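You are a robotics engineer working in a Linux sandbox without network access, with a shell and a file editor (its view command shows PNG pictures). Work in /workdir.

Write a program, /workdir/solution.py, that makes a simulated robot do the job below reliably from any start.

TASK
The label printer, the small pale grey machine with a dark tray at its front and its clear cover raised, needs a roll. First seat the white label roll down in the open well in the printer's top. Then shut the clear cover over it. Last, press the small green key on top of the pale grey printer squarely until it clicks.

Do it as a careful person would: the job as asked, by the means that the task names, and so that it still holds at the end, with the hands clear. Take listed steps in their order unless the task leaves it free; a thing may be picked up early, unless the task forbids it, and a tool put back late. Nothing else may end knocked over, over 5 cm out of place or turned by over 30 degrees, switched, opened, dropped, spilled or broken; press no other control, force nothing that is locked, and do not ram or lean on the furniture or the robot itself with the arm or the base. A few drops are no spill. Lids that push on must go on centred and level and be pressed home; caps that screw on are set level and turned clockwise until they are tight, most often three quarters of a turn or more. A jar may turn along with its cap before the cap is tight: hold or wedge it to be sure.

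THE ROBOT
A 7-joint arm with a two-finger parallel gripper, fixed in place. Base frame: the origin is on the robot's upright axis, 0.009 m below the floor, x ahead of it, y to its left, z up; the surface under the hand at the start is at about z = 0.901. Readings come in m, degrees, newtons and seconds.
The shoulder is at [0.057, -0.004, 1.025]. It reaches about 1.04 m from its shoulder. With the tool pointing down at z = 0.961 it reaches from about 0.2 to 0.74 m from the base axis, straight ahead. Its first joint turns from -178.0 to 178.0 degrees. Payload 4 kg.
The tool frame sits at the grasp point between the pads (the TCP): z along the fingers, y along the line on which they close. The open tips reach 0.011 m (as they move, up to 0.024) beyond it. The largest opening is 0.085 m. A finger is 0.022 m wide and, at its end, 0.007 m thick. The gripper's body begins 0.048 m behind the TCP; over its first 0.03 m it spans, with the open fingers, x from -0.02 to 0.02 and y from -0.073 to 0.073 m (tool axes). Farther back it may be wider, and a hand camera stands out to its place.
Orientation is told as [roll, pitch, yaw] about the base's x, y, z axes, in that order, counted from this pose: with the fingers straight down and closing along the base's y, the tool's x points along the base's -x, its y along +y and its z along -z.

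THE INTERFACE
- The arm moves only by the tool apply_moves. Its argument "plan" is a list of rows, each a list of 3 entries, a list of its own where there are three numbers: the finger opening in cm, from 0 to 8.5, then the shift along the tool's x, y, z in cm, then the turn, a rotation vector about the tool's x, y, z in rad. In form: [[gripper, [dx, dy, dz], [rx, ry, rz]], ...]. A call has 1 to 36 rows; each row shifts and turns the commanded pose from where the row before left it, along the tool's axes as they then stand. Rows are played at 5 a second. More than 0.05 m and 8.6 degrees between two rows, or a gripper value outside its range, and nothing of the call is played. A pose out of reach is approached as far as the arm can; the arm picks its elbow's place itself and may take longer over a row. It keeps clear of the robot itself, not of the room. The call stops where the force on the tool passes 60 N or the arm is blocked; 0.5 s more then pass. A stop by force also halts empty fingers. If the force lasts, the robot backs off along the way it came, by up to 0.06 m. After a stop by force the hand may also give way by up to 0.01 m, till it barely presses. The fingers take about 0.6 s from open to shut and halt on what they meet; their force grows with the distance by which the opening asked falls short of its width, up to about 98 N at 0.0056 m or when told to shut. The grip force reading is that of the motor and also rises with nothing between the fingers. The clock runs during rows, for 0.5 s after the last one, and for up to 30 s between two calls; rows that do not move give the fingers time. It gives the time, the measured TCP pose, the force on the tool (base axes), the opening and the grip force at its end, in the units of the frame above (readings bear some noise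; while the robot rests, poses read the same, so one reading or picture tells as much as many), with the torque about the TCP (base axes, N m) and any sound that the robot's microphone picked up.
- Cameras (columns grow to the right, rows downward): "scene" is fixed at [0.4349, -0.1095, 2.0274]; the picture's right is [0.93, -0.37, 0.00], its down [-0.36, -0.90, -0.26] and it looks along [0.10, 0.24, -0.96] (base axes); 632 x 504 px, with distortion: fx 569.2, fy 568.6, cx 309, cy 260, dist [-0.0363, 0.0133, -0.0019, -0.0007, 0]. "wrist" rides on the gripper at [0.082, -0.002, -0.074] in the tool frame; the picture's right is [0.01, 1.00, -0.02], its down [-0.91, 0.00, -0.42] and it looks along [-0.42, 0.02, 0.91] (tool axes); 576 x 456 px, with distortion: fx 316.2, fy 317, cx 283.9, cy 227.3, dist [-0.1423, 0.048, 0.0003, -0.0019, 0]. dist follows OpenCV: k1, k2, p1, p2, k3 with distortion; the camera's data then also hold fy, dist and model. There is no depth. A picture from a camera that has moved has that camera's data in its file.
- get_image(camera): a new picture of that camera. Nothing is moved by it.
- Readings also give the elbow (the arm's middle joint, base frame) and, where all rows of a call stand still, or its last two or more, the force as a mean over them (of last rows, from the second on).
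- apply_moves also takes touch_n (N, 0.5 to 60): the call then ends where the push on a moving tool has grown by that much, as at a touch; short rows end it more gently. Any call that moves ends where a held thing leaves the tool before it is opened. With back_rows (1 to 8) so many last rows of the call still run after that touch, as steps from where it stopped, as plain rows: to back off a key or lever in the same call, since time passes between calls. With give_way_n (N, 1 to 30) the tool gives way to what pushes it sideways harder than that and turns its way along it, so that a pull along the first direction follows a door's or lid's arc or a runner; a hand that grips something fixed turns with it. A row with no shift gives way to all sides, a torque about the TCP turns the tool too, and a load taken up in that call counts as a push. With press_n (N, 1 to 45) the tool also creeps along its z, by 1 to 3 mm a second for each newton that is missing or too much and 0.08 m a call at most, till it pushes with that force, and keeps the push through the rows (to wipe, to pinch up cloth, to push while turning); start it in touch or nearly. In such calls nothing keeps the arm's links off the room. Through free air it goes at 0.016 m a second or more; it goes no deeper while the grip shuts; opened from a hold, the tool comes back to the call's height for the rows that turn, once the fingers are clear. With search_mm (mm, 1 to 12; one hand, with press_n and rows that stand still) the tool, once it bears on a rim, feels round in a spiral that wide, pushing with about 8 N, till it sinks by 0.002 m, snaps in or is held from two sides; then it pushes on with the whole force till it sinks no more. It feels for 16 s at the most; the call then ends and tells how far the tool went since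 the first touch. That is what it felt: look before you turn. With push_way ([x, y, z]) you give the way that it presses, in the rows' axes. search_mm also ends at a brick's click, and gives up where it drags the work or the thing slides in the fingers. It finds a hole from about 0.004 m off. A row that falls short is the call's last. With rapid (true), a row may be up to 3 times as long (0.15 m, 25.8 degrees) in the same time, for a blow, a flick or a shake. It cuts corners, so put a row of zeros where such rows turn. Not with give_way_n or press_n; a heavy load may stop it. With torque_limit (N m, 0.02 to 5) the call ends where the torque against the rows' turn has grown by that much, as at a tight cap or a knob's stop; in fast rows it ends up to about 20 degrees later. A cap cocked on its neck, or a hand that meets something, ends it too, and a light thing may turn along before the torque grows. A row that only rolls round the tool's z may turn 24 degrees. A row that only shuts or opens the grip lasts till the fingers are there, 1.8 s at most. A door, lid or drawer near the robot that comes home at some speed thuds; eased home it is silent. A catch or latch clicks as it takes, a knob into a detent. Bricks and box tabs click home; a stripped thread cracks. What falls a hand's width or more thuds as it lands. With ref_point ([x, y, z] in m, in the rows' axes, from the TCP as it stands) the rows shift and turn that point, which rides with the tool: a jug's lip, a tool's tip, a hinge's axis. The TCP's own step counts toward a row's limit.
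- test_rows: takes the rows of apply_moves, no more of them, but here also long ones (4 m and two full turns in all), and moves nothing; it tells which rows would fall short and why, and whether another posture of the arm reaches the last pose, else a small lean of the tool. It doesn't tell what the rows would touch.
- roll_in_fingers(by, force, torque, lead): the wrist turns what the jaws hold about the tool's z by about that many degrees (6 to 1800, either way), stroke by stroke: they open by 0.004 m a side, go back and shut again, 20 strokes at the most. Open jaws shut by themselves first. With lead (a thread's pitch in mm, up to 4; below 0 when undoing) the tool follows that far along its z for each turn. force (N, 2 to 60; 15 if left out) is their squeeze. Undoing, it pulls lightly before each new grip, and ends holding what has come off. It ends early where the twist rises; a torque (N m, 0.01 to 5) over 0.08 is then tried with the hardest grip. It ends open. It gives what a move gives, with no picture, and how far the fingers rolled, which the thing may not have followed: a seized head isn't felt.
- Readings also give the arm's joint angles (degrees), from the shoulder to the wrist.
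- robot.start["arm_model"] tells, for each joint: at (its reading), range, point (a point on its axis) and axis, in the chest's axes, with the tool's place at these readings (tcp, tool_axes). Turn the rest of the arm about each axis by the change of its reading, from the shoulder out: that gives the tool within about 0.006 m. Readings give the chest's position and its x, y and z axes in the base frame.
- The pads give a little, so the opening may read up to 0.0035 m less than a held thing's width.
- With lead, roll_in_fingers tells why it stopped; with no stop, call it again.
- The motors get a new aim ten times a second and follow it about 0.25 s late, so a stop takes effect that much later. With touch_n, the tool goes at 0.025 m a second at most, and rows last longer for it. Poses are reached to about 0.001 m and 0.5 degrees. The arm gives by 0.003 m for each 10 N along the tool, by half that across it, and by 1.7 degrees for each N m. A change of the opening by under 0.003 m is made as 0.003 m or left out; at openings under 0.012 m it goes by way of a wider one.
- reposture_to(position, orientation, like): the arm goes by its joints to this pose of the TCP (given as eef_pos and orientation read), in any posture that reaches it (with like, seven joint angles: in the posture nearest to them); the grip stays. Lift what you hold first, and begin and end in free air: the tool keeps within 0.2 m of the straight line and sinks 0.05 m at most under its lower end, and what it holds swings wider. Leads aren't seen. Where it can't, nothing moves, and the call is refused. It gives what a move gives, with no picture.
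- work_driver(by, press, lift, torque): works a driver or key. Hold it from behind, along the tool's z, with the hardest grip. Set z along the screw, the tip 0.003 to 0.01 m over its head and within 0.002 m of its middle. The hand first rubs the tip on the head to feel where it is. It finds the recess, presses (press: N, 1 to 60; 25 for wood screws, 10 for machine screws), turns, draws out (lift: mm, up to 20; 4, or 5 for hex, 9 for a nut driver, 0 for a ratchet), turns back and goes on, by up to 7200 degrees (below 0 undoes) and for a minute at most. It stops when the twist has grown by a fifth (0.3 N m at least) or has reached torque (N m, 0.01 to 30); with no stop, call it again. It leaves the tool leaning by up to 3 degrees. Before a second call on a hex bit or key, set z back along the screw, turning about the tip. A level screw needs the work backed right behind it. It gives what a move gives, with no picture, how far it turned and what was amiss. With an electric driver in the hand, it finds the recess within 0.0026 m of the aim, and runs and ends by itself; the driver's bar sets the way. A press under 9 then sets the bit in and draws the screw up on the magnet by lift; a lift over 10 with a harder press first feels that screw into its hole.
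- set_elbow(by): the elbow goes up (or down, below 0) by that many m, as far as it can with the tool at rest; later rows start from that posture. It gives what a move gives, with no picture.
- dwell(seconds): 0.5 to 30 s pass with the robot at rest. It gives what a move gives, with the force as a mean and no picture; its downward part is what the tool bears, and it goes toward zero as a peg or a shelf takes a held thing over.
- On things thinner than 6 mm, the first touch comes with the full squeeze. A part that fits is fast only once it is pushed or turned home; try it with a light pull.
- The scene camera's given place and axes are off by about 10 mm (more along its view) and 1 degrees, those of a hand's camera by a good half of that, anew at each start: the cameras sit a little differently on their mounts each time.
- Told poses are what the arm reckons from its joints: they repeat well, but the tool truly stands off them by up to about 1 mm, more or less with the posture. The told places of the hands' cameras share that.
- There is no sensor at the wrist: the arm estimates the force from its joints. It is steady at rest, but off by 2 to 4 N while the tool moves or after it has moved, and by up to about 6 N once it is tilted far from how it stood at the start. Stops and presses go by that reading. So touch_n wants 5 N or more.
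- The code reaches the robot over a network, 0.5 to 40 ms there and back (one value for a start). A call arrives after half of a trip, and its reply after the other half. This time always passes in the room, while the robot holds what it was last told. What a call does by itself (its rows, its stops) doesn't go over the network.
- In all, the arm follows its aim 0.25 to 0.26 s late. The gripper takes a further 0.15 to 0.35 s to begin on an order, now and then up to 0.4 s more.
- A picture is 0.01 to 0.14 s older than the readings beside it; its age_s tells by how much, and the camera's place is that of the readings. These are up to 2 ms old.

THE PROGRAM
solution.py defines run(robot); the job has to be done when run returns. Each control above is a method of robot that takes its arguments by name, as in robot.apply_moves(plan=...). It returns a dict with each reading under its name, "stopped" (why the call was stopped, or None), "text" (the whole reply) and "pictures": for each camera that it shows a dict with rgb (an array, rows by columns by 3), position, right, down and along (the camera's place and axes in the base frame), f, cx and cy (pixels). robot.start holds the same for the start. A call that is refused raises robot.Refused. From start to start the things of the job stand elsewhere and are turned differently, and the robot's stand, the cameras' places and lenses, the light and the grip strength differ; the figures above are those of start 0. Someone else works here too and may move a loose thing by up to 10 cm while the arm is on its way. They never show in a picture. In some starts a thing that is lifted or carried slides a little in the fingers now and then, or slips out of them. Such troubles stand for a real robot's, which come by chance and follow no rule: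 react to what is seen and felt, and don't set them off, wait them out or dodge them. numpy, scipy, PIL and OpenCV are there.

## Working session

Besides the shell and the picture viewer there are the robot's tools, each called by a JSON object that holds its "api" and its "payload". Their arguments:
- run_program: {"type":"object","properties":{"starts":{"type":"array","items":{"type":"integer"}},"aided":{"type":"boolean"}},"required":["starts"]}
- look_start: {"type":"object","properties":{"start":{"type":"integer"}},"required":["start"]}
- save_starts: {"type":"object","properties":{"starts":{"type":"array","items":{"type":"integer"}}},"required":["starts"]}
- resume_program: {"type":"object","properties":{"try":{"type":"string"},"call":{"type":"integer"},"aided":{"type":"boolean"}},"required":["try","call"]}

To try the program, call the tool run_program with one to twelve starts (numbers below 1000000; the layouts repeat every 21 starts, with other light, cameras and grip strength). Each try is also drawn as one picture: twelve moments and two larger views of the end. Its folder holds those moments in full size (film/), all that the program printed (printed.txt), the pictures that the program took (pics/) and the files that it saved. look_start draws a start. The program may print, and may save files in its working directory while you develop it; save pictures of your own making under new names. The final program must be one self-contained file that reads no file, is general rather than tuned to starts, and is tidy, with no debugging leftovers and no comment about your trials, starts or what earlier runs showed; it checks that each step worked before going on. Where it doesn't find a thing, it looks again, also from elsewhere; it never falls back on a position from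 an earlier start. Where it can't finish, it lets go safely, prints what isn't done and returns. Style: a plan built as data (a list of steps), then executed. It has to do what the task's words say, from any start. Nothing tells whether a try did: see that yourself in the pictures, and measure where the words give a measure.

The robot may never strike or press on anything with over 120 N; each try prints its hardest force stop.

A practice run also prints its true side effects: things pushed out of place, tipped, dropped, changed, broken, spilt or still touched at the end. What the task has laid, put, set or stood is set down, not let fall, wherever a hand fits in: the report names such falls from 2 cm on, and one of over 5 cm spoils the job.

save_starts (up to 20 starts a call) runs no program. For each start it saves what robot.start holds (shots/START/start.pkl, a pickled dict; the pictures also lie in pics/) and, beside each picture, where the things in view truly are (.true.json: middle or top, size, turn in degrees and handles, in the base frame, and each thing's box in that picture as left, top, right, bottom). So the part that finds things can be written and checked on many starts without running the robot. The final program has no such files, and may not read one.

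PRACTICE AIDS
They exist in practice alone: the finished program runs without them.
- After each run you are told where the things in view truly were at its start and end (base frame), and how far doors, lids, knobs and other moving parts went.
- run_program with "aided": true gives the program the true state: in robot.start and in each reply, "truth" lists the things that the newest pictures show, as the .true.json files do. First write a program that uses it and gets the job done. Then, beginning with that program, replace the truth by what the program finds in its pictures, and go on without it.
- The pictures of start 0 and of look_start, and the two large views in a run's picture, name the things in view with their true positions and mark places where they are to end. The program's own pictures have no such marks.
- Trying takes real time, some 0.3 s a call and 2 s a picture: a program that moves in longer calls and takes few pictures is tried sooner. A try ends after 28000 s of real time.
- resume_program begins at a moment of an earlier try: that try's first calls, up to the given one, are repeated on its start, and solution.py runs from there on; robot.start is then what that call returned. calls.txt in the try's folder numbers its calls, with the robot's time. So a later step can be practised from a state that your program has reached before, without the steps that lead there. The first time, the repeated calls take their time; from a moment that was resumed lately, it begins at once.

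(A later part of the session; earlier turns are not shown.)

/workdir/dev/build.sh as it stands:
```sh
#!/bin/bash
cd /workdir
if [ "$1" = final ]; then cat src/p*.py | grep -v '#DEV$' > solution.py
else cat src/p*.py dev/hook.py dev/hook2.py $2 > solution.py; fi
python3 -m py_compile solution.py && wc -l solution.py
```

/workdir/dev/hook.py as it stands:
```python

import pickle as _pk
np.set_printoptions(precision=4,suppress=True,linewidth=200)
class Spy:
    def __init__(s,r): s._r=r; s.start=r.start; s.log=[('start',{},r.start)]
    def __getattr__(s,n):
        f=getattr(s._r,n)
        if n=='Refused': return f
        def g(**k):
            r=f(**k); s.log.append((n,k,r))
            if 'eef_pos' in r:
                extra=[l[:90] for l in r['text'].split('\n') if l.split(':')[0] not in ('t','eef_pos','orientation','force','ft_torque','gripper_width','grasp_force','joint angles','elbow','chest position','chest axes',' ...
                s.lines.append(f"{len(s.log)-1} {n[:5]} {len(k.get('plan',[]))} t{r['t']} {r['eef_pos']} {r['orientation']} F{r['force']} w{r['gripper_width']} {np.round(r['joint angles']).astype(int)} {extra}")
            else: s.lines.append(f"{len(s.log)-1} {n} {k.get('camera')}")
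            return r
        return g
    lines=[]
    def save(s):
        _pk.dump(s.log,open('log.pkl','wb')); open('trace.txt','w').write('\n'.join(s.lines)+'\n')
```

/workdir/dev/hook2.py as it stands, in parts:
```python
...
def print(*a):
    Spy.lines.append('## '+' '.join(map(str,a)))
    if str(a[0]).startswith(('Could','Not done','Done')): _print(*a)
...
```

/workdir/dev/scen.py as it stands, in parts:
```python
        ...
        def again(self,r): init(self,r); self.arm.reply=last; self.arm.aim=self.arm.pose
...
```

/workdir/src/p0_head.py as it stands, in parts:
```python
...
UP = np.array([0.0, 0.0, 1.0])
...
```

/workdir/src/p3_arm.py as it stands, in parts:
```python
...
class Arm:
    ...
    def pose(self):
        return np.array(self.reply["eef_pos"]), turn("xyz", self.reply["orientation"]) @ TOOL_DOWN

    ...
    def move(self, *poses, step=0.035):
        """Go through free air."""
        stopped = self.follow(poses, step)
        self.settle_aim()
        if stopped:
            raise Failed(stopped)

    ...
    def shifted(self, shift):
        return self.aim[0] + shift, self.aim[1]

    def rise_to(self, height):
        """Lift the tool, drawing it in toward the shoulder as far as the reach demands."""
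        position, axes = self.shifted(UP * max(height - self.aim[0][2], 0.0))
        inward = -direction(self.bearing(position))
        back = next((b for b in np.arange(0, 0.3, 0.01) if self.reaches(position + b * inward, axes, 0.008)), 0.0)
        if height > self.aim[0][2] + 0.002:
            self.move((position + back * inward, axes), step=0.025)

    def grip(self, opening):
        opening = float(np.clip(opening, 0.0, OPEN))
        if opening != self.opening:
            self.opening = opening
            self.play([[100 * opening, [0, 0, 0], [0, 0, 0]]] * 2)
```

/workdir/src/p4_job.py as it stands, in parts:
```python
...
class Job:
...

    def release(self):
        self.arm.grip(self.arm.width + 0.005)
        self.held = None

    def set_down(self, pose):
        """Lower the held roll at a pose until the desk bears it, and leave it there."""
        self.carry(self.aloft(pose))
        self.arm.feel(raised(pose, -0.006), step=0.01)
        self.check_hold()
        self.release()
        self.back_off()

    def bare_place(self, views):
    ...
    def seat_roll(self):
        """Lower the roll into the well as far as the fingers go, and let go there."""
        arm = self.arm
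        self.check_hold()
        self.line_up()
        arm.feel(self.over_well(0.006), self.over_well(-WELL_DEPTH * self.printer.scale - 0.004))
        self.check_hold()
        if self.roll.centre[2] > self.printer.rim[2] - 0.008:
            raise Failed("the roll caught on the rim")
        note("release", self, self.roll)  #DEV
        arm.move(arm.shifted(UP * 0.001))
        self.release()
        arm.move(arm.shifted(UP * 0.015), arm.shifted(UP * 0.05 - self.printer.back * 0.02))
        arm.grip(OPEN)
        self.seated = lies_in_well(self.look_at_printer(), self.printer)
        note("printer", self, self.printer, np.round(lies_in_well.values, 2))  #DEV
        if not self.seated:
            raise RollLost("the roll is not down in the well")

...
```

```bash
cd /workdir && sed -n '/## release/,$p' runs/015_start20/trace.txt | cut -c1-200
```

```text
## release 0.010205909109474377
29 apply 1 t43.2 [0.7512, 0.0328, 0.9253] [-0.3, 30.2, -175.4] F[-1.6, 2.7, -3.0] w0.0584 [-3 40 -8 81  8 30 -3] []
30 apply 2 t44.5 [0.7513, 0.0328, 0.9256] [-0.2, 30.2, -175.4] F[-1.6, 2.7, -2.3] w0.0636 [-3 40 -8 81  8 30 -3] []
31 apply 3 t45.6 [0.731, 0.031, 0.9762] [-0.2, 30.2, -175.4] F[-1.1, 1.7, -1.8] w0.0636 [-4 34 -9 81  7 35 -2] []
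32 apply 2 t46.9 [0.731, 0.031, 0.9763] [-0.2, 30.2, -175.4] F[-1.5, 1.4, -1.9] w0.0852 [-4 34 -9 81  7 35 -2] []
33 apply 3 t48.0 [0.6781, 0.0305, 1.0465] [0.3, 34.7, -175.2] F[-1.2, 2.3, -2.7] w0.0852 [ -5  22 -10  90   6  34  -2] []
34 get_image wrist
## printer [-0.  -0.9  1.1 -0.5 -0.8] [0.98 0.59]
35 apply 2 t50.0 [0.6794, 0.0304, 1.0463] [0.3, 34.8, -175.2] F[-2.0, 1.7, -1.4] w0.0 [ -5  22 -10  90   6  34  -2] []
36 apply 6 t52.4 [0.8361, 0.0386, 1.0343] [0.1, 29.9, -175.3] F[-2.0, 0.7, -2.2] w0.0 [ 0 48 -8 44  6 59  0] []
37 apply 6 t54.2 [0.8341, 0.0386, 1.0108] [0.1, 29.9, -175.3] F[-2.0, 2.2, -1.8] w0.0 [-1 48 -8 49  6 54 -1] []
38 apply 21 t61.7 [0.7072, 0.0286, 0.9637] [0.0, 37.8, -175.4] F[-2.6, 2.1, -2.4] w0.0 [-4 29 -8 97  7 16 -3] []
39 apply 1 t62.4 [0.7067, 0.0289, 0.9598] [0.0, 37.8, -175.3] F[-2.0, 2.2, -2.1] w0.0 [-4 30 -7 97  7 16 -3] []
40 apply 1 t63.1 [0.7067, 0.0286, 0.9562] [0.0, 37.8, -175.4] F[-2.0, 1.6, -2.2] w0.0 [-3 30 -7 97  7 15 -3] []
41 apply 1 t63.8 [0.7068, 0.0287, 0.9543] [0.0, 37.8, -175.4] F[-2.4, 2.1, -1.8] w0.0 [-3 30 -7 98  7 15 -3] []
42 apply 1 t64.5 [0.7068, 0.0288, 0.9532] [0.0, 38.0, -175.4] F[-2.5, 1.8, 0.3] w0.0 [-3 30 -7 98  7 14 -3] []
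43 apply 1 t65.2 [0.7068, 0.0288, 0.953] [0.0, 38.2, -175.4] F[-3.4, 1.3, 3.2] w0.0 [-3 30 -7 98  7 14 -3] []
44 apply 1 t66.0 [0.7067, 0.0288, 0.9528] [0.0, 38.4, -175.4] F[-4.9, 1.2, 6.8] w0.0 [-3 30 -7 98  7 13 -3] []
45 apply 1 t66.7 [0.7066, 0.0287, 0.9526] [0.0, 38.8, -175.3] F[-5.4, 2.2, 10.0] w0.0 [-3 30 -7 99  7 13 -3] []
46 apply 1 t67.3 [0.7065, 0.0287, 0.9524] [0.0, 39.0, -175.3] F[-7.2, 2.1, 13.6] w0.0 [-3 30 -7 99  7 12 -3] []
47 apply 1 t68.0 [0.7064, 0.0287, 0.9522] [0.0, 39.3, -175.3] F[-5.7, 2.2, 14.4] w0.0 [-3 30 -7 99  7 12 -3] []
48 apply 1 t68.8 [0.7062, 0.0289, 0.9519] [0.1, 39.6, -175.3] F[-5.0, 1.5, 17.6] w0.0 [ -3  30  -7 100   7  11  -3] []
49 apply 1 t69.5 [0.706, 0.0289, 0.9517] [0.1, 39.9, -175.3] F[-4.6, 1.4, 20.6] w0.0 [ -3  30  -6 100   7  10  -3] []
50 apply 1 t70.2 [0.7059, 0.0289, 0.9515] [0.1, 40.2, -175.3] F[-5.0, 2.5, 23.6] w0.0 [ -3  30  -6 100   7  10  -3] []
51 apply 1 t70.9 [0.7058, 0.0289, 0.9515] [0.1, 40.5, -175.3] F[-5.2, 2.3, 26.9] w0.0 [ -3  30  -6 101   7   9  -4] []
52 apply 1 t71.6 [0.7057, 0.0289, 0.9513] [0.1, 40.7, -175.2] F[-7.1, 2.2, 30.5] w0.0 [ -3  30  -6 101   7   9  -4] []
53 apply 1 t72.3 [0.7055, 0.0289, 0.9511] [0.2, 40.9, -175.2] F[-6.4, 2.0, 32.8] w0.0 [ -3  30  -6 101   7   8  -4] []
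54 apply 1 t73.0 [0.7052, 0.0287, 0.951] [0.2, 41.3, -175.2] F[-5.9, 2.6, 35.9] w0.0 [ -3  30  -6 102   7   8  -4] []
55 apply 1 t73.7 [0.7048, 0.0286, 0.9484] [0.2, 41.5, -175.2] F[-5.7, 1.8, 37.4] w0.0 [ -2  30  -6 102   7   6  -4] ['heard: click']
## press [-3.1 -0.3 39.8] [ 0.0014 -0.0002  0.0143] 1
56 apply 4 t75.0 [0.7068, 0.0281, 0.9622] [0.0, 37.8, -175.4] F[-1.9, 2.6, -2.1] w0.0 [-4 30 -8 97  7 16 -3] []
57 apply 2 t75.9 [0.707, 0.029, 1.0031] [0.0, 37.8, -175.4] F[-2.9, 1.8, -2.8] w0.0 [-4 26 -9 93  6 23 -2] []
58 apply 2 t77.6 [0.707, 0.0289, 1.003] [0.0, 37.8, -175.4] F[-2.8, 1.9, -2.5] w0.0852 [-4 26 -9 93  6 23 -2] []
59 apply 2 t78.5 [0.6786, 0.0299, 1.0459] [0.3, 35.2, -175.1] F[-2.2, 2.1, -2.2] w0.0852 [ -5  21 -10  91   5  33  -2] []
60 get_image wrist
## printer [ 0.4 -0.1  1.1 -0.5 -0.8] -2.0
61 apply 2 t80.5 [0.679, 0.0296, 1.0463] [0.1, 35.1, -175.2] F[-1.8, 1.7, -3.0] w0.0 [ -5  22 -10  91   5  33  -1] []
62 apply 16 t84.2 [0.6986, -0.0045, 0.9548] [-0.1, 0.0, -85.4] F[0.6, 0.7, -0.2] w0.0 [-10  53 -28  43  22  87  85] []
63 apply 1 t84.9 [0.6983, -0.0051, 0.947] [0.0, 0.0, -85.4] F[0.5, 0.1, 0.0] w0.0 [-10  53 -28  45  22  86  85] []
64 apply 1 t85.6 [0.698, -0.0053, 0.9447] [-0.1, 0.0, -85.4] F[1.2, 0.2, 0.2] w0.0 [-10  54 -28  45  22  85  85] []
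65 apply 1 t86.3 [0.6981, -0.0052, 0.9424] [-0.1, 0.0, -85.4] F[0.2, 0.3, -0.3] w0.0 [-10  54 -28  45  22  85  85] []
66 apply 1 t87.0 [0.6982, -0.005, 0.9411] [0.0, 0.0, -85.4] F[0.5, -0.2, -0.4] w0.0 [-10  54 -28  46  22  85  85] []
67 apply 1 t87.8 [0.6981, -0.0051, 0.9397] [0.0, 0.0, -85.4] F[0.1, 0.2, 0.5] w0.0 [-10  54 -28  46  22  84  85] []
68 apply 1 t88.5 [0.6985, -0.0049, 0.9381] [0.0, 0.0, -85.4] F[0.3, 0.9, 3.9] w0.0 [-10  54 -28  46  22  84  85] ['heard: click']
69 apply 1 t89.2 [0.6985, -0.0049, 0.9381] [0.1, 0.0, -85.4] F[-0.1, 1.0, 5.5] w0.0 [-10  54 -28  46  22  84  85] []
70 apply 1 t89.9 [0.6984, -0.0048, 0.9381] [0.3, -0.1, -85.4] F[1.2, 0.4, 7.2] w0.0 [-10  53 -28  47  22  84  85] []
71 apply 1 t90.6 [0.6985, -0.0048, 0.938] [0.2, -0.1, -85.4] F[-1.4, 0.8, 10.4] w0.0 [-10  54 -28  46  22  84  85] []
## press [-1.9  0.7 10.4] [-0.0005  0.      0.0087] 1
72 apply 2 t91.5 [0.6982, -0.005, 0.9461] [0.0, 0.0, -85.4] F[-0.2, 0.0, -1.6] w0.0 [-10  53 -28  45  22  86  85] []
73 apply 3 t92.6 [0.6777, -0.0062, 0.9875] [0.0, 0.0, -85.4] F[0.8, -0.1, -1.6] w0.0 [-11  49 -28  46  21  88  85] []
74 apply 8 t94.7 [0.6033, 0.0203, 1.0468] [14.4, 13.8, -128.6] F[-1.6, 1.3, -2.3] w0.0 [-15  21 -23  86  10  55  40] []
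75 apply 2 t96.4 [0.6034, 0.0207, 1.0465] [14.4, 13.8, -128.6] F[-0.2, 0.5, -2.1] w0.0852 [-15  21 -23  86  10  55  39] []
## Done: the roll is seated, the cover is shut and the key has clicked.
```

```bash
cd /workdir && python3 - <<'E'
import pickle
L=pickle.load(open('runs/015_start1017/log.pkl','rb'))
for i in (61,62,63,64,65): print(i,L[i][1]['plan'][-1],L[i][2]['gripper_width'],L[i][2]['grasp_force'],L[i][2]['ft_torque'])
L=pickle.load(open('runs/009_start51/log.pkl','rb'))
T=open('runs/009_start51/trace.txt').read().split('\n'); i=[int(T[j-1].split()[0]) for j,l in enumerate(T) if l.startswith('## release')][0]
print(L[i][2]['text'])
for i in range(i,i+5): print(i,L[i][1]['plan'][-1],L[i][2]['eef_pos'],L[i][2]['gripper_width'],L[i][2]['grasp_force'],L[i][2]['ft_torque'])
E
cat > solution.py <<'E'
import numpy as np
from scipy.spatial.transform import Rotation
def run(robot):
    r=robot.start
    ax=Rotation.from_euler('xyz',r['orientation'],degrees=True).as_matrix()@np.diag([-1.,1,-1]); up=ax.T@[0,0,1.]
    def go(tag,g,dz,n=1):
        r=robot.apply_moves(plan=[[g,(up*dz/10).tolist(),[0,0,0]]]*n)
        print(tag,g,r['t'],r['eef_pos'],r['force'],r['gripper_width'],r['grasp_force'],r['stopped']); return r
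    go('up',5.9,6)
    for k in range(9):
        go('open',7.09,0); go('ease',6.65,0); go('down',6.65,-1.5)
    go('up',6.65,20)
    print([(t['name'],t['centre'],t.get('tilt')) for t in robot.get_image(camera='wrist')['truth'] if t['name'] in ('print key','label roll')])
E
```

```text
61 [5.8309112484917245, [-0.1944979939689387, -6.72828617687823e-17, 0.3368804075244267], [5.3482875599409055e-20, 1.2246818282638121e-18, 1.3740550299542662e-19]] 0.0659 49.8 [0.4, 0.17, 0.13]
62 [5.8309112484917245, [0.04999999999999444, 1.7285041858038993e-17, -0.08660254037843418], [0.0, 0.0, 0.0]] 0.0659 50.3 [0.38, 0.15, 0.37]
63 [7.090000000000001, [0, 0, 0], [0, 0, 0]] 0.068 0.0 [0.19, 0.17, 0.14]
64 [7.090000000000001, [0.019547126541062085, 0.00034285532936916436, -2.015469620781772], [0.0, 0.0, 0.0]] 0.068 0.1 [0.17, -0.19, 0.01]
65 [8.5, [0, 0, 0], [0, 0, 0]] 0.0847 0.0 [0.35, 0.04, 0.09]
t: 38.9
eef_pos: [0.041, -0.759, 1.0383]
orientation: [0.1, 30.0, 96.6]
force: [2.2, 0.1, 2.1]
ft_torque: [0.24, 0.16, -0.19]
gripper_width: 0.0659
grasp_force: 35.8
joint angles: [-90.1, 44.0, 8.7, 49.9, -13.8, 57.3, 15.8]
elbow: [0.0542, -0.293, 1.327]
joints allow a turn about the tool's z of: [210.0, -180.0]
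chest position: [0.0001, -0.0003, 1.0248]
chest axes: [[1.0, 0.0, 0.0], [0.0, 1.0, 0.0], [0.0, 0.0, 1.0]]
stopped in row 20: the force on the tool changed by as much as was asked; the commanded pose now lies on the row's line, as far along as the tool got
25 [5.9091132062822815, [-0.19649432293642127, 8.55758401926111e-17, 0.3403381507247279], [-4.035447414598801e-20, -1.49747987204756e-18, 3.3462591351743805e-19]] [0.041, -0.759, 1.0383] 0.0659 35.8 [0.24, 0.16, -0.19]
26 [5.9091132062822815, [0.049999999999994736, 0.0001511498702813284, -0.08660240847525615], [0.0, 0.0, 0.0]] [0.041, -0.759, 1.0386] 0.0659 35.9 [0.21, 0.21, -0.2]
27 [7.090000000000001, [0, 0, 0], [0, 0, 0]] [0.0411, -0.7591, 1.04] 0.0716 0.6 [0.12, 0.12, -0.2]
28 [7.090000000000001, [0.008974632115408396, 0.0032298513137399404, -2.01554186858992], [0.0, 0.0, 0.0]] [0.0393, -0.7395, 1.0898] 0.0716 0.0 [0.33, 0.16, -0.14]
29 [8.5, [0, 0, 0], [0, 0, 0]] [0.0394, -0.7395, 1.0899] 0.0853 0.2 [0.31, 0.14, -0.13]
```

{"api": "resume_program", "payload": {"try": "015_start1017", "call": 62, "aided": true}}

```text
start 1017: the program ran to its end; ended at 115 s after 30 calls; force stops 0; side effects: label roll is still touched; picture: runs/016_start1017/film.png
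truly, at the start (base frame, m): label roll middle [0.007, -0.334, 0.951], turned -7.0 degrees; label roll well top [0.043, -0.764, 0.967], turned -173.0 degrees; label roll cover middle [0.05, -0.826, 1.073], turned to 100.0 degrees (shut 0.0, open 100.0); print key middle [-0.002, -0.699, 1.032], slid to -0.0 (shut 0.0, open 0.003); guest shampoo bottle middle [-0.071, -0.429, 0.965], turned -162.0 degrees; guest shower gel bottle middle [0.015, -0.406, 0.965], turned -132.0 degrees; guest shampoo bottle middle [-0.05, -0.508, 0.965], turned -177.0 degrees; guest shower gel bottle middle [0.001, -0.503, 0.965], turned -172.0 degrees; wrapped lavender soap middle [0.089, -0.439, 0.93], turned -156.0 degrees; wrapped lavender soap middle [0.071, -0.507, 0.93], turned -172.0 degrees; guest tray middle [-0.221, -0.529, 0.933], turned -173.0 degrees; dental kit box middle [0.01, -0.577, 0.933], turned 5.0 degrees; door key card middle [0.18, -0.428, 0.922], turned -176.0 degrees; door key card middle [0.174, -0.503, 0.922], turned -170.0 degrees
truly, at the end (base frame, m): label roll middle [0.043, -0.765, 1.003], turned 7.0 degrees; label roll cover middle [0.049, -0.826, 1.073], turned to 100.0 degrees (shut 0.0, open 100.0); label printer middle [0.036, -0.713, 0.975], turned -174.0 degrees; label printer cord middle [0.055, -0.863, 0.961]; label printer plug middle [0.042, -0.936, 1.103], turned -173.0 degrees; card write key middle [0.203, -0.705, 0.963], slid to -0.0 (shut 0.0, open 0.003); flat number dial middle [0.216, -0.789, 0.968], turned to 60.0 degrees (shut 0.0, open 180.0); dental kit box middle [0.01, -0.577, 0.933], turned 5.0 degrees; key card coder middle [0.266, -0.746, 0.94], turned -173.0 degrees; key card coder cord middle [0.275, -0.879,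 0.97]; wrapped lavender soap middle [0.071, -0.507, 0.93], turned -172.0 degrees; guest shampoo bottle middle [-0.05, -0.508, 0.965], turned -177.0 degrees; key card coder plug middle [0.275, -0.909, 1.103], turned -173.0 degrees; door key card middle [0.204, -0.563, 0.922], turned -171.0 degrees; uv box lid middle [-0.229, -0.829, 1.009], turned to -0.0 degrees (shut 0.0, open 92.0); uv sanitiser box middle [-0.23, -0.815, 0.962], turned -173.0 degrees
truly, parts that move: label roll cover turns from 0 (shut) to 100 (open) degrees: 100 at the start, 100 to 100 on the way, 100 at the end; print key slides from 0 (shut) to 3 (open) mm: -0 at the start, -0 to -0 on the way, -0 at the end; card write key slides from 0 (shut) to 3 (open) mm: -0 at the start, -0 to -0 on the way, -0 at the end; flat number dial turns from 0 (shut) to 180 (open) degrees: 60 at the start, 60 to 60 on the way, 60 at the end; uv box lid turns from 0 (shut) to 92 (open) degrees: -0 at the start, -0 to -0 on the way, -0 at the end
up 5.9 80.9 [0.0406, -0.7565, 1.0402] [0.8, 0.1, 1.3] 0.0659 39.1 None
open 7.09 82.0 [0.0404, -0.7565, 1.0405] [1.2, -1.2, 2.7] 0.0716 0.1 None
ease 6.65 83.1 [0.0406, -0.7565, 1.0405] [1.2, -1.5, 2.5] 0.0663 0.1 None
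down 6.65 84.0 [0.0409, -0.7565, 1.0398] [1.5, -1.2, 3.5] 0.0663 0.0 None
open 7.09 85.1 [0.0407, -0.7568, 1.0397] [1.4, -1.7, 5.3] 0.0716 0.0 None
ease 6.65 86.4 [0.0408, -0.7565, 1.0395] [0.9, 0.8, 3.2] 0.0663 0.1 None
down 6.65 87.1 [0.0408, -0.7567, 1.0395] [0.4, 0.0, 5.4] 0.0663 0.0 None
open 7.09 88.2 [0.041, -0.7566, 1.039] [0.1, 0.1, 5.3] 0.0716 0.1 None
ease 6.65 89.3 [0.041, -0.7561, 1.0392] [-0.4, -0.2, 4.7] 0.0663 0.1 None
down 6.65 90.1 [0.041, -0.7561, 1.0392] [-0.4, -0.6, 6.1] 0.0663 0.0 None
open 7.09 91.6 [0.041, -0.7559, 1.0395] [-0.2, -1.2, 3.2] 0.0712 0.1 None
ease 6.65 92.5 [0.041, -0.7556, 1.039] [-0.5, -0.5, 3.7] 0.0659 0.0 None
down 6.65 93.2 [0.041, -0.7559, 1.039] [0.1, 1.6, 6.5] 0.0659 0.0 None
open 7.09 94.8 [0.0406, -0.7564, 1.0385] [-0.4, -1.7, 0.5] 0.0699 0.1 None
ease 6.65 96.0 [0.0407, -0.7564, 1.0394] [-0.1, -1.4, 2.9] 0.0663 0.0 None
down 6.65 96.7 [0.0406, -0.7563, 1.0391] [-0.2, -1.2, 7.5] 0.0663 0.1 None
open 7.09 98.5 [0.0406, -0.7562, 1.0399] [0.0, -1.4, 2.4] 0.0712 0.0 None
ease 6.65 99.4 [0.0406, -0.7557, 1.0392] [-0.8, -0.5, 2.4] 0.0659 9.9 None
down 6.65 100.1 [0.0406, -0.7568, 1.0392] [0.1, 0.9, 8.7] 0.0659 10.5 None
open 7.09 101.4 [0.0408, -0.7566, 1.0396] [0.2, -0.4, 2.9] 0.0709 0.0 None
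ease 6.65 102.5 [0.0408, -0.7563, 1.0394] [0.1, -0.3, 4.1] 0.0659 1.7 None
down 6.65 103.2 [0.0409, -0.7568, 1.0391] [0.7, 0.6, 11.1] 0.0659 1.3 None
open 7.09 104.6 [0.0404, -0.7572, 1.0386] [-0.5, -1.6, 1.3] 0.0699 0.0 None
ease 6.65 110.1 [0.0409, -0.7568, 1.0395] [0.8, -1.0, 4.0] 0.0663 0.0 None
down 6.65 110.8 [0.0409, -0.7566, 1.0391] [0.7, -0.6, 12.3] 0.0669 0.1 None
open 7.09 112.8 [0.0408, -0.7567, 1.0397] [1.0, -1.2, 2.8] 0.0712 0.1 None
ease 6.65 113.9 [0.0408, -0.7563, 1.0392] [1.3, -0.1, 2.8] 0.0659 9.2 None
down 6.65 114.6 [0.041, -0.7567, 1.0389] [1.3, -0.4, 13.4] 0.0659 9.7 None
up 6.65 115.3 [0.0411, -0.7557, 1.0462] [0.9, -1.7, 1.4] 0.0659 9.0 None
[('label roll', [0.043, -0.765, 1.003], 120), ('print key', [-0.003, -0.698, 1.032], None)]
```

```bash
cd /workdir && python3 - <<'E'
p='src/p4_job.py'; s=open(p).read()
old=s[s.index("    def release(self):"):s.index("    def set_down")]
new='''    def release(self):
        """Open the fingers a little. If their backs jam on something, ease them, rise a little and open again."""
        arm, width = self.arm, self.arm.width
        self.held = None
        arm.grip(width + 0.005)
        for _ in range(3):
            if arm.width < arm.opening - 0.0006:
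                arm.grip(width + 0.0005)
                arm.ease_up(0.003)
                arm.grip(width + 0.005)

'''
s=s.replace(old,new).replace("        arm.move(arm.shifted(UP * 0.001))\n        self.release()","        arm.ease_up(0.002)\n        self.release()")
open(p,'w').write(s)
p='src/p3_arm.py'; s=open(p).read()
s=s.replace('''    def rise_to(self, height):''','''    def ease_up(self, height):
        """Take the push off whatever the tool rests on and lift the tool by a small height."""
        self.move(self.shifted(UP * (max(self.pose[0][2] - self.aim[0][2], 0.0) + height)))

    def rise_to(self, height):''')
open(p,'w').write(s)
E
dev/build.sh dev; for d in runs/013* runs/009*; do grep -B1 '## press' $d/trace.txt | tail -2 | head -1 | cut -d' ' -f5-10; done
```

```text
1215 solution.py
[0.7387, 0.0667, 1.0325] [7.4, 0.1, -85.0]
[0.6915, -0.082, 0.9373] [0.4, 0.0, -92.3]
[0.7212, 0.0092, 0.9618] [0.3, -0.2, -87.9]
[0.4186, -0.6312, 0.9157] [6.1, -0.2, -141.1]
[0.6841, -0.1496, 0.9075] [0.2, -0.1, -95.1]
[0.681, -0.0976, 0.9499] [0.4, 0.3, -94.7]
[0.7371, -0.0547, 0.9462] [0.1, 0.0, -94.1]
[0.686, -0.0629, 0.9479] [0.2, -0.1, -88.4]
[0.728, -0.0398, 0.9493] [0.3, 0.2, -88.8]
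[0.738, 0.0127, 1.0704] [10.5, -0.1, -83.2]
[0.7233, -0.0783, 1.0136] [3.2, -0.2, -95.8]
[0.7181, -0.022, 0.9464] [0.1, -0.1, -88.2]
[0.7398, 0.0683, 1.0323] [7.4, 0.0, -84.8]
[0.6925, -0.083, 0.9377] [0.2, -0.1, -92.1]
[0.7215, 0.007, 0.9608] [0.1, -0.1, -88.1]
[0.4185, -0.6325, 0.9161] [7.2, 0.0, -140.6]
[0.6899, -0.1079, 1.0359] [0.1, 0.0, -96.2]
[0.7492, 0.0096, 0.9216] [0.2, 0.0, -84.3]
[0.7348, -0.1393, 0.9084] [0.3, 0.0, -94.0]
[0.7316, -0.073, 1.0256] [5.3, 0.0, -89.4]
[0.6949, -0.1175, 1.0275] [0.4, 0.0, -94.8]
[-0.0044, -0.6931, 1.056] [12.4, -0.1, -173.5]
[0.7512, 0.0114, 0.9532] [2.2, 0.0, -86.2]
[0.6816, -0.0093, 1.0204] [0.3, 0.0, -90.8]
```

{"api": "run_program", "payload": {"starts": [1017,60,2067,2075,2096,2088], "aided": true}}

```text
start 1017: the program ran to its end; ended at 120 s after 88 calls; force stops 0; side effects: none; picture: runs/017_start1017/film.png
truly, at the start (base frame, m): label roll middle [0.007, -0.334, 0.951], turned -7.0 degrees; label roll well top [0.043, -0.764, 0.967], turned -173.0 degrees; label roll cover middle [0.05, -0.826, 1.073], turned to 100.0 degrees (shut 0.0, open 100.0); print key middle [-0.002, -0.699, 1.032], slid to -0.0 (shut 0.0, open 0.003); guest shampoo bottle middle [-0.071, -0.429, 0.965], turned -162.0 degrees; guest shower gel bottle middle [0.015, -0.406, 0.965], turned -132.0 degrees; guest shampoo bottle middle [-0.05, -0.508, 0.965], turned -177.0 degrees; guest shower gel bottle middle [0.001, -0.503, 0.965], turned -172.0 degrees; wrapped lavender soap middle [0.089, -0.439, 0.93], turned -156.0 degrees; wrapped lavender soap middle [0.071, -0.507, 0.93], turned -172.0 degrees; guest tray middle [-0.221, -0.529, 0.933], turned -173.0 degrees; dental kit box middle [0.01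, -0.577, 0.933], turned 5.0 degrees; door key card middle [0.18, -0.428, 0.922], turned -176.0 degrees; door key card middle [0.174, -0.503, 0.922], turned -170.0 degrees
truly, at the end (base frame, m): label roll middle [0.043, -0.764, 0.996], turned 7.0 degrees; label roll cover middle [0.043, -0.765, 1.04], turned to -0.0 degrees (shut 0.0, open 100.0); print key middle [-0.002, -0.699, 1.032], slid to -0.0 (shut 0.0, open 0.003); guest shower gel bottle middle [0.001, -0.503, 0.965], turned -172.0 degrees; guest shampoo bottle middle [-0.05, -0.508, 0.965], turned -177.0 degrees; dental kit box middle [0.01, -0.577, 0.933], turned 5.0 degrees; label printer middle [0.037, -0.713, 0.975], turned -173.0 degrees; wrapped lavender soap middle [0.071, -0.507, 0.93], turned -172.0 degrees; guest shower gel bottle middle [0.015, -0.406, 0.965], turned -132.0 degrees; guest shampoo bottle middle [-0.071, -0.429, 0.965], turned -162.0 degrees; wrapped lavender soap middle [0.089, -0.439, 0.93], turned -156.0 degrees; card write key middle [0.203, -0.705, 0.963], slid to -0.0 (shut 0.0, open 0.003); door key card middle [0.174, -0.503, 0.922], turned -170.0 degrees; door key card middle [0.204, -0.563, 0.922], turned -171.0 degrees; door key card middle [0.18, -0.428, 0.922], turned -176.0 degrees; flat number dial middle [0.216, -0.789, 0.968], turned to 60.0 degrees (shut 0.0, open 180.0)
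truly, parts that move: label roll cover turns from 0 (shut) to 100 (open) degrees: 100 at the start, -0 to 100 on the way, -0 at the end; print key slides from 0 (shut) to 3 (open) mm: -0 at the start, -0 to 3.2 on the way, -0 at the end; card write key slides from 0 (shut) to 3 (open) mm: -0 at the start, -0 to -0 on the way, -0 at the end; flat number dial turns from 0 (shut) to 180 (open) degrees: 60 at the start, 60 to 60 on the way, 60 at the end; uv box lid turns from 0 (shut) to 92 (open) degrees: -0 at the start, -0 to -0 on the way, -0 at the end
Could not pick up the roll: the roll is no longer where it was seen
Could not shut the cover: the fingers met something behind the cover
Done: the roll is seated, the cover is shut and the key has clicked.

start 60: the program ran to its end; ended at 99 s after 69 calls; force stops 0; side effects: none; picture: runs/017_start60/film.png
truly, at the start (base frame, m): label roll middle [0.398, 0.016, 0.91], turned 126.0 degrees; label roll well top [0.796, -0.05, 0.926], turned -96.0 degrees; label roll cover middle [0.854, -0.056, 1.03], turned to 96.5 degrees (shut 0.0, open 100.0); print key middle [0.725, -0.079, 0.99], slid to -0.0 (shut 0.0, open 0.003); door key card middle [0.507, 0.151, 0.883], turned -98.0 degrees; rechargeable cell middle [0.576, 0.317, 0.909], turned -96.0 degrees; wrapped lavender soap middle [0.49, 0.072, 0.891], turned -55.0 degrees; rechargeable cell middle [0.581, 0.358, 0.909], turned -96.0 degrees; door key card middle [0.579, 0.145, 0.883], turned -93.0 degrees; rechargeable cell middle [0.585, 0.4, 0.909], turned -96.0 degrees; guest shower gel bottle middle [0.487, -0.028, 0.924], turned -97.0 degrees; wrapped lavender soap middle [0.558, 0.031, 0.891], turned -95.0 degrees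; rechargeable cell middle [0.589, 0.441, 0.909], turned -96.0 degrees; guest shower gel bottle middle [0.54, -0.035, 0.924], turned -95.0 degrees; door key card middle [0.651, 0.129, 0.883], turned -92.0 degrees; guest shampoo bottle middle [0.428, -0.069, 0.924], turned -145.0 degrees
truly, at the end (base frame, m): label roll middle [0.793, -0.049, 0.955], turned 84.0 degrees; label roll cover middle [0.797, -0.05, 0.998], turned to -0.0 degrees (shut 0.0, open 100.0); print key middle [0.725, -0.079, 0.99], slid to -0.0 (shut 0.0, open 0.003); guest shower gel bottle middle [0.54, -0.035, 0.924], turned -95.0 degrees; dental kit box middle [0.612, -0.041, 0.893], turned -98.0 degrees; label printer middle [0.746, -0.045, 0.934], turned -96.0 degrees; guest shampoo bottle middle [0.511, -0.093, 0.924], turned -103.0 degrees; guest shower gel bottle middle [0.487, -0.028, 0.924], turned -97.0 degrees; wrapped lavender soap middle [0.558, 0.031, 0.891], turned -95.0 degrees; card write key middle [0.774, 0.114, 0.923], slid to -0.0 (shut 0.0, open 0.003); guest shampoo bottle middle [0.428, -0.069, 0.924], turned -145.0 degrees; door key card middle [0.651, 0.129, 0.883], turned -92.0 degrees; wrapped lavender soap middle [0.49, 0.072, 0.891], turned -55.0 degrees; door key card middle [0.579, 0.145, 0.883], turned -93.0 degrees; door key card middle [0.507, 0.151, 0.883], turned -98.0 degrees; flat number dial middle [0.857, 0.108, 0.928], turned to 60.0 degrees (shut 0.0, open 180.0)
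truly, parts that move: label roll cover turns from 0 (shut) to 100 (open) degrees: 96.5 at the start, -0 to 96.6 on the way, -0 at the end; print key slides from 0 (shut) to 3 (open) mm: -0 at the start, -0 to 3.1 on the way, -0 at the end; card write key slides from 0 (shut) to 3 (open) mm: -0 at the start, -0 to -0 on the way, -0 at the end; flat number dial turns from 0 (shut) to 180 (open) degrees: 60 at the start, 60 to 60 on the way, 60 at the end; uv box lid turns from 0 (shut) to 92 (open) degrees: -0 at the start, -0 to -0 on the way, -0 at the end
Done: the roll is seated, the cover is shut and the key has clicked.

start 2067: the program ran to its end; ended at 90 s after 67 calls; force stops 0; side effects: none; picture: runs/017_start2067/film.png
truly, at the start (base frame, m): label roll middle [0.007, -0.334, 0.951], turned -7.0 degrees; label roll well top [0.043, -0.764, 0.967], turned -173.0 degrees; label roll cover middle [0.05, -0.826, 1.073], turned to 100.0 degrees (shut 0.0, open 100.0); print key middle [-0.002, -0.699, 1.032], slid to -0.0 (shut 0.0, open 0.003); rechargeable cell middle [0.362, -0.461, 0.949], turned -173.0 degrees; door key card middle [0.18, -0.428, 0.922], turned -176.0 degrees; rechargeable cell middle [0.404, -0.456, 0.949], turned -173.0 degrees; rechargeable cell middle [0.446, -0.451, 0.949], turned -173.0 degrees; rechargeable cell middle [0.489, -0.446, 0.949], turned -173.0 degrees; wrapped lavender soap middle [0.089, -0.439, 0.93], turned -156.0 degrees; guest shower gel bottle middle [0.015, -0.406, 0.965], turned -132.0 degrees; door key card middle [0.174, -0.503, 0.922], turned -170.0 degrees; door key card middle [0.204, -0.563, 0.922], turned -171.0 degrees; wrapped lavender soap middle [0.071, -0.507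, 0.93], turned -172.0 degrees
truly, at the end (base frame, m): label roll middle [0.043, -0.762, 0.997], turned 7.0 degrees; label roll well top [0.043, -0.764, 0.967], turned -173.0 degrees; label roll cover middle [0.043, -0.765, 1.04], turned to -0.0 degrees (shut 0.0, open 100.0); print key middle [-0.002, -0.699, 1.032], slid to -0.0 (shut 0.0, open 0.003); guest shower gel bottle middle [0.001, -0.503, 0.965], turned -172.0 degrees; guest shampoo bottle middle [-0.05, -0.508, 0.965], turned -177.0 degrees; dental kit box middle [0.01, -0.577, 0.933], turned 5.0 degrees; label printer middle [0.037, -0.713, 0.975], turned -173.0 degrees; wrapped lavender soap middle [0.071, -0.507, 0.93], turned -172.0 degrees; guest shower gel bottle middle [0.015, -0.406, 0.965], turned -132.0 degrees; guest shampoo bottle middle [-0.071, -0.429, 0.965], turned -162.0 degrees; wrapped lavender soap middle [0.089, -0.439, 0.93], turned -156.0 degrees; card write key middle [0.203, -0.705, 0.963], slid to -0.0 (shut 0.0, open 0.003); door key card middle [0.174, -0.503, 0.922], turned -170.0 degrees; door key card middle [0.204, -0.563, 0.922], turned -171.0 degrees; door key card middle [0.18, -0.428, 0.922], turned -176.0 degrees
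truly, parts that move: label roll cover turns from 0 (shut) to 100 (open) degrees: 100 at the start, -0 to 100 on the way, -0 at the end; print key slides from 0 (shut) to 3 (open) mm: -0 at the start, -0 to 3.2 on the way, -0 at the end; card write key slides from 0 (shut) to 3 (open) mm: -0 at the start, -0 to -0 on the way, -0 at the end; flat number dial turns from 0 (shut) to 180 (open) degrees: 60 at the start, 60 to 60 on the way, 60 at the end; uv box lid turns from 0 (shut) to 92 (open) degrees: -0 at the start, -0 to -0 on the way, -0 at the end
Done: the roll is seated, the cover is shut and the key has clicked.

start 2075: the program ran to its end; ended at 105 s after 70 calls; force stops 0; side effects: none; picture: runs/017_start2075/film.png
truly, at the start (base frame, m): label roll middle [0.366, 0.014, 0.964], turned -41.0 degrees; label roll well top [0.808, 0.06, 0.98], turned -83.0 degrees; label roll cover middle [0.863, 0.067, 1.09], turned to 89.2 degrees (shut 0.0, open 100.0); print key middle [0.742, 0.014, 1.047], slid to -0.0 (shut 0.0, open 0.003); guest shampoo bottle middle [0.442, -0.075, 0.982], turned -99.0 degrees; guest shower gel bottle middle [0.464, -0.016, 0.982], turned -44.0 degrees; guest shampoo bottle middle [0.522, -0.05, 0.982], turned -84.0 degrees; wrapped lavender soap middle [0.452, 0.069, 0.96], turned -76.0 degrees; guest shower gel bottle middle [0.544, 0.017, 0.982], turned -82.0 degrees; wrapped lavender soap middle [0.517, 0.115, 0.943], turned -63.0 degrees; guest tray middle [0.57, -0.207, 0.947], turned -83.0 degrees; dental kit box middle [0.619, 0.027, 0.945], turned -85.0 degrees; door key card middle [0.468, 0.198, 0.935], turned -86.0 degrees
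truly, at the end (base frame, m): label roll middle [0.805, 0.06, 1.009], turned -83.0 degrees; label roll cover middle [0.809, 0.06, 1.055], turned to -0.0 degrees (shut 0.0, open 100.0); print key middle [0.742, 0.014, 1.047], slid to -0.0 (shut 0.0, open 0.003); guest shower gel bottle middle [0.544, 0.017, 0.982], turned -82.0 degrees; dental kit box middle [0.619, 0.027, 0.945], turned -85.0 degrees; label printer middle [0.757, 0.054, 0.989], turned -83.0 degrees; guest shampoo bottle middle [0.522, -0.05, 0.982], turned -84.0 degrees; guest shower gel bottle middle [0.464, -0.016, 0.982], turned -44.0 degrees; wrapped lavender soap middle [0.517, 0.115, 0.943], turned -63.0 degrees; wrapped lavender soap middle [0.452, 0.069, 0.96], turned -76.0 degrees; card write key middle [0.748, 0.222, 0.977], slid to -0.0 (shut 0.0, open 0.003); guest shampoo bottle middle [0.442, -0.075, 0.982], turned -99.0 degrees; door key card middle [0.602, 0.223, 0.935], turned -82.0 degrees; door key card middle [0.542, 0.208, 0.935], turned -83.0 degrees; door key card middle [0.468, 0.198, 0.935], turned -86.0 degrees; flat number dial middle [0.833, 0.235, 0.982], turned to 60.0 degrees (shut 0.0, open 180.0)
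truly, parts that move: label roll cover turns from 0 (shut) to 100 (open) degrees: 89.2 at the start, -0 to 89.2 on the way, -0 at the end; print key slides from 0 (shut) to 3 (open) mm: -0 at the start, -0 to 3.2 on the way, -0 at the end; card write key slides from 0 (shut) to 3 (open) mm: -0 at the start, -0 to -0 on the way, -0 at the end; flat number dial turns from 0 (shut) to 180 (open) degrees: 60 at the start, 60 to 60 on the way, 60 at the end; uv box lid turns from 0 (shut) to 92 (open) degrees: -0 at the start, -0 to -0 on the way, -0 at the end
Done: the roll is seated, the cover is shut and the key has clicked.

start 2096: the program ran to its end; ended at 94 s after 65 calls; force stops 0; side effects: none; picture: runs/017_start2096/film.png
truly, at the start (base frame, m): label roll middle [0.366, 0.014, 0.964], turned -41.0 degrees; label roll well top [0.808, 0.06, 0.98], turned -83.0 degrees; label roll cover middle [0.863, 0.067, 1.09], turned to 89.2 degrees (shut 0.0, open 100.0); print key middle [0.742, 0.014, 1.047], slid to -0.0 (shut 0.0, open 0.003); door key card middle [0.468, 0.198, 0.935], turned -86.0 degrees; wrapped lavender soap middle [0.452, 0.069, 0.96], turned -76.0 degrees; rechargeable cell middle [0.501, 0.383, 0.962], turned -83.0 degrees; rechargeable cell middle [0.496, 0.426, 0.962], turned -83.0 degrees; wrapped lavender soap middle [0.517, 0.115, 0.943], turned -63.0 degrees; door key card middle [0.542, 0.208, 0.935], turned -83.0 degrees; guest shower gel bottle middle [0.464, -0.016, 0.982], turned -44.0 degrees; rechargeable cell middle [0.491, 0.468, 0.962], turned -83.0 degrees; guest shower gel bottle middle [0.544, 0.017, 0.982], turned -82.0 degrees; rechargeable cell middle [0.486, 0.511, 0.962], turned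 -83.0 degrees; door key card middle [0.602, 0.223, 0.935], turned -82.0 degrees; guest shampoo bottle middle [0.442, -0.075, 0.982], turned -99.0 degrees
truly, at the end (base frame, m): label roll middle [0.805, 0.06, 1.01], turned -83.0 degrees; label roll cover middle [0.809, 0.06, 1.055], turned to -0.0 degrees (shut 0.0, open 100.0); print key middle [0.742, 0.014, 1.047], slid to -0.0 (shut 0.0, open 0.003); guest shower gel bottle middle [0.544, 0.017, 0.982], turned -82.0 degrees; dental kit box middle [0.619, 0.027, 0.945], turned -85.0 degrees; label printer middle [0.756, 0.054, 0.989], turned -83.0 degrees; guest shampoo bottle middle [0.522, -0.05, 0.982], turned -84.0 degrees; guest shower gel bottle middle [0.464, -0.016, 0.982], turned -44.0 degrees; wrapped lavender soap middle [0.517, 0.115, 0.943], turned -63.0 degrees; wrapped lavender soap middle [0.452, 0.069, 0.96], turned -76.0 degrees; card write key middle [0.748, 0.222, 0.977], slid to -0.0 (shut 0.0, open 0.003); guest shampoo bottle middle [0.442, -0.075, 0.982], turned -99.0 degrees; door key card middle [0.602, 0.223, 0.935], turned -82.0 degrees; door key card middle [0.542, 0.208, 0.935], turned -83.0 degrees; door key card middle [0.468, 0.198, 0.935], turned -86.0 degrees; flat number dial middle [0.833, 0.235, 0.982], turned to 60.0 degrees (shut 0.0, open 180.0)
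truly, parts that move: label roll cover turns from 0 (shut) to 100 (open) degrees: 89.2 at the start, -0 to 89.2 on the way, -0 at the end; print key slides from 0 (shut) to 3 (open) mm: -0 at the start, -0 to 3.2 on the way, -0 at the end; card write key slides from 0 (shut) to 3 (open) mm: -0 at the start, -0 to -0 on the way, -0 at the end; flat number dial turns from 0 (shut) to 180 (open) degrees: 60 at the start, 60 to 60 on the way, 60 at the end; uv box lid turns from 0 (shut) to 92 (open) degrees: -0 at the start, -0 to -0 on the way, -0 at the end
Done: the roll is seated, the cover is shut and the key has clicked.

start 2088: the program ran to its end; ended at 104 s after 76 calls; force stops 0; side effects: none; picture: runs/017_start2088/film.png
truly, at the start (base frame, m): label roll middle [0.007, -0.334, 0.951], turned -7.0 degrees; label roll well top [0.043, -0.764, 0.967], turned -173.0 degrees; label roll cover middle [0.05, -0.826, 1.073], turned to 100.0 degrees (shut 0.0, open 100.0); print key middle [-0.002, -0.699, 1.032], slid to -0.0 (shut 0.0, open 0.003); guest shower gel bottle middle [0.015, -0.406, 0.965], turned -132.0 degrees; wrapped lavender soap middle [0.089, -0.439, 0.93], turned -156.0 degrees; door key card middle [0.18, -0.428, 0.922], turned -176.0 degrees; guest shower gel bottle middle [0.001, -0.503, 0.965], turned -172.0 degrees; wrapped lavender soap middle [0.071, -0.507, 0.93], turned -172.0 degrees; guest shampoo bottle middle [-0.071, -0.429, 0.965], turned -162.0 degrees; door key card middle [0.174, -0.503, 0.922], turned -170.0 degrees; guest shampoo bottle middle [-0.05, -0.508, 0.965], turned -177.0 degrees; door key card middle [0.204, -0.563, 0.922], turned -171.0 degrees; rechargeable cell middle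 [0.362, -0.461, 0.949], turned -173.0 degrees; dental kit box middle [0.01, -0.577, 0.933], turned 5.0 degrees; rechargeable cell middle [0.404, -0.456, 0.949], turned -173.0 degrees
truly, at the end (base frame, m): label roll middle [0.043, -0.761, 0.995], turned 7.0 degrees; label roll cover middle [0.043, -0.765, 1.04], turned to -0.0 degrees (shut 0.0, open 100.0); print key middle [-0.002, -0.699, 1.032], slid to -0.0 (shut 0.0, open 0.003); guest shower gel bottle middle [0.001, -0.503, 0.965], turned -172.0 degrees; guest shampoo bottle middle [-0.05, -0.508, 0.965], turned -177.0 degrees; dental kit box middle [0.01, -0.577, 0.933], turned 5.0 degrees; label printer middle [0.037, -0.713, 0.975], turned -173.0 degrees; wrapped lavender soap middle [0.071, -0.507, 0.93], turned -172.0 degrees; guest shower gel bottle middle [0.015, -0.406, 0.965], turned -132.0 degrees; guest shampoo bottle middle [-0.071, -0.429, 0.965], turned -162.0 degrees; wrapped lavender soap middle [0.089, -0.439, 0.93], turned -156.0 degrees; card write key middle [0.203, -0.705, 0.963], slid to -0.0 (shut 0.0, open 0.003); door key card middle [0.174, -0.503, 0.922], turned -170.0 degrees; door key card middle [0.204, -0.563, 0.922], turned -171.0 degrees; door key card middle [0.18, -0.428, 0.922], turned -176.0 degrees; flat number dial middle [0.216, -0.789, 0.968], turned to 60.0 degrees (shut 0.0, open 180.0)
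truly, parts that move: label roll cover turns from 0 (shut) to 100 (open) degrees: 100 at the start, -0 to 100 on the way, -0 at the end; print key slides from 0 (shut) to 3 (open) mm: -0 at the start, -0 to 3.2 on the way, -0 at the end; card write key slides from 0 (shut) to 3 (open) mm: -0 at the start, -0 to -0 on the way, -0 at the end; flat number dial turns from 0 (shut) to 180 (open) degrees: 60 at the start, 60 to 60 on the way, 60 at the end; uv box lid turns from 0 (shut) to 92 (open) degrees: -0 at the start, -0 to -0 on the way, -0 at the end
Could not pick up the roll: the roll has slipped out of the fingers
Done: the roll is seated, the cover is shut and the key has clicked.
```

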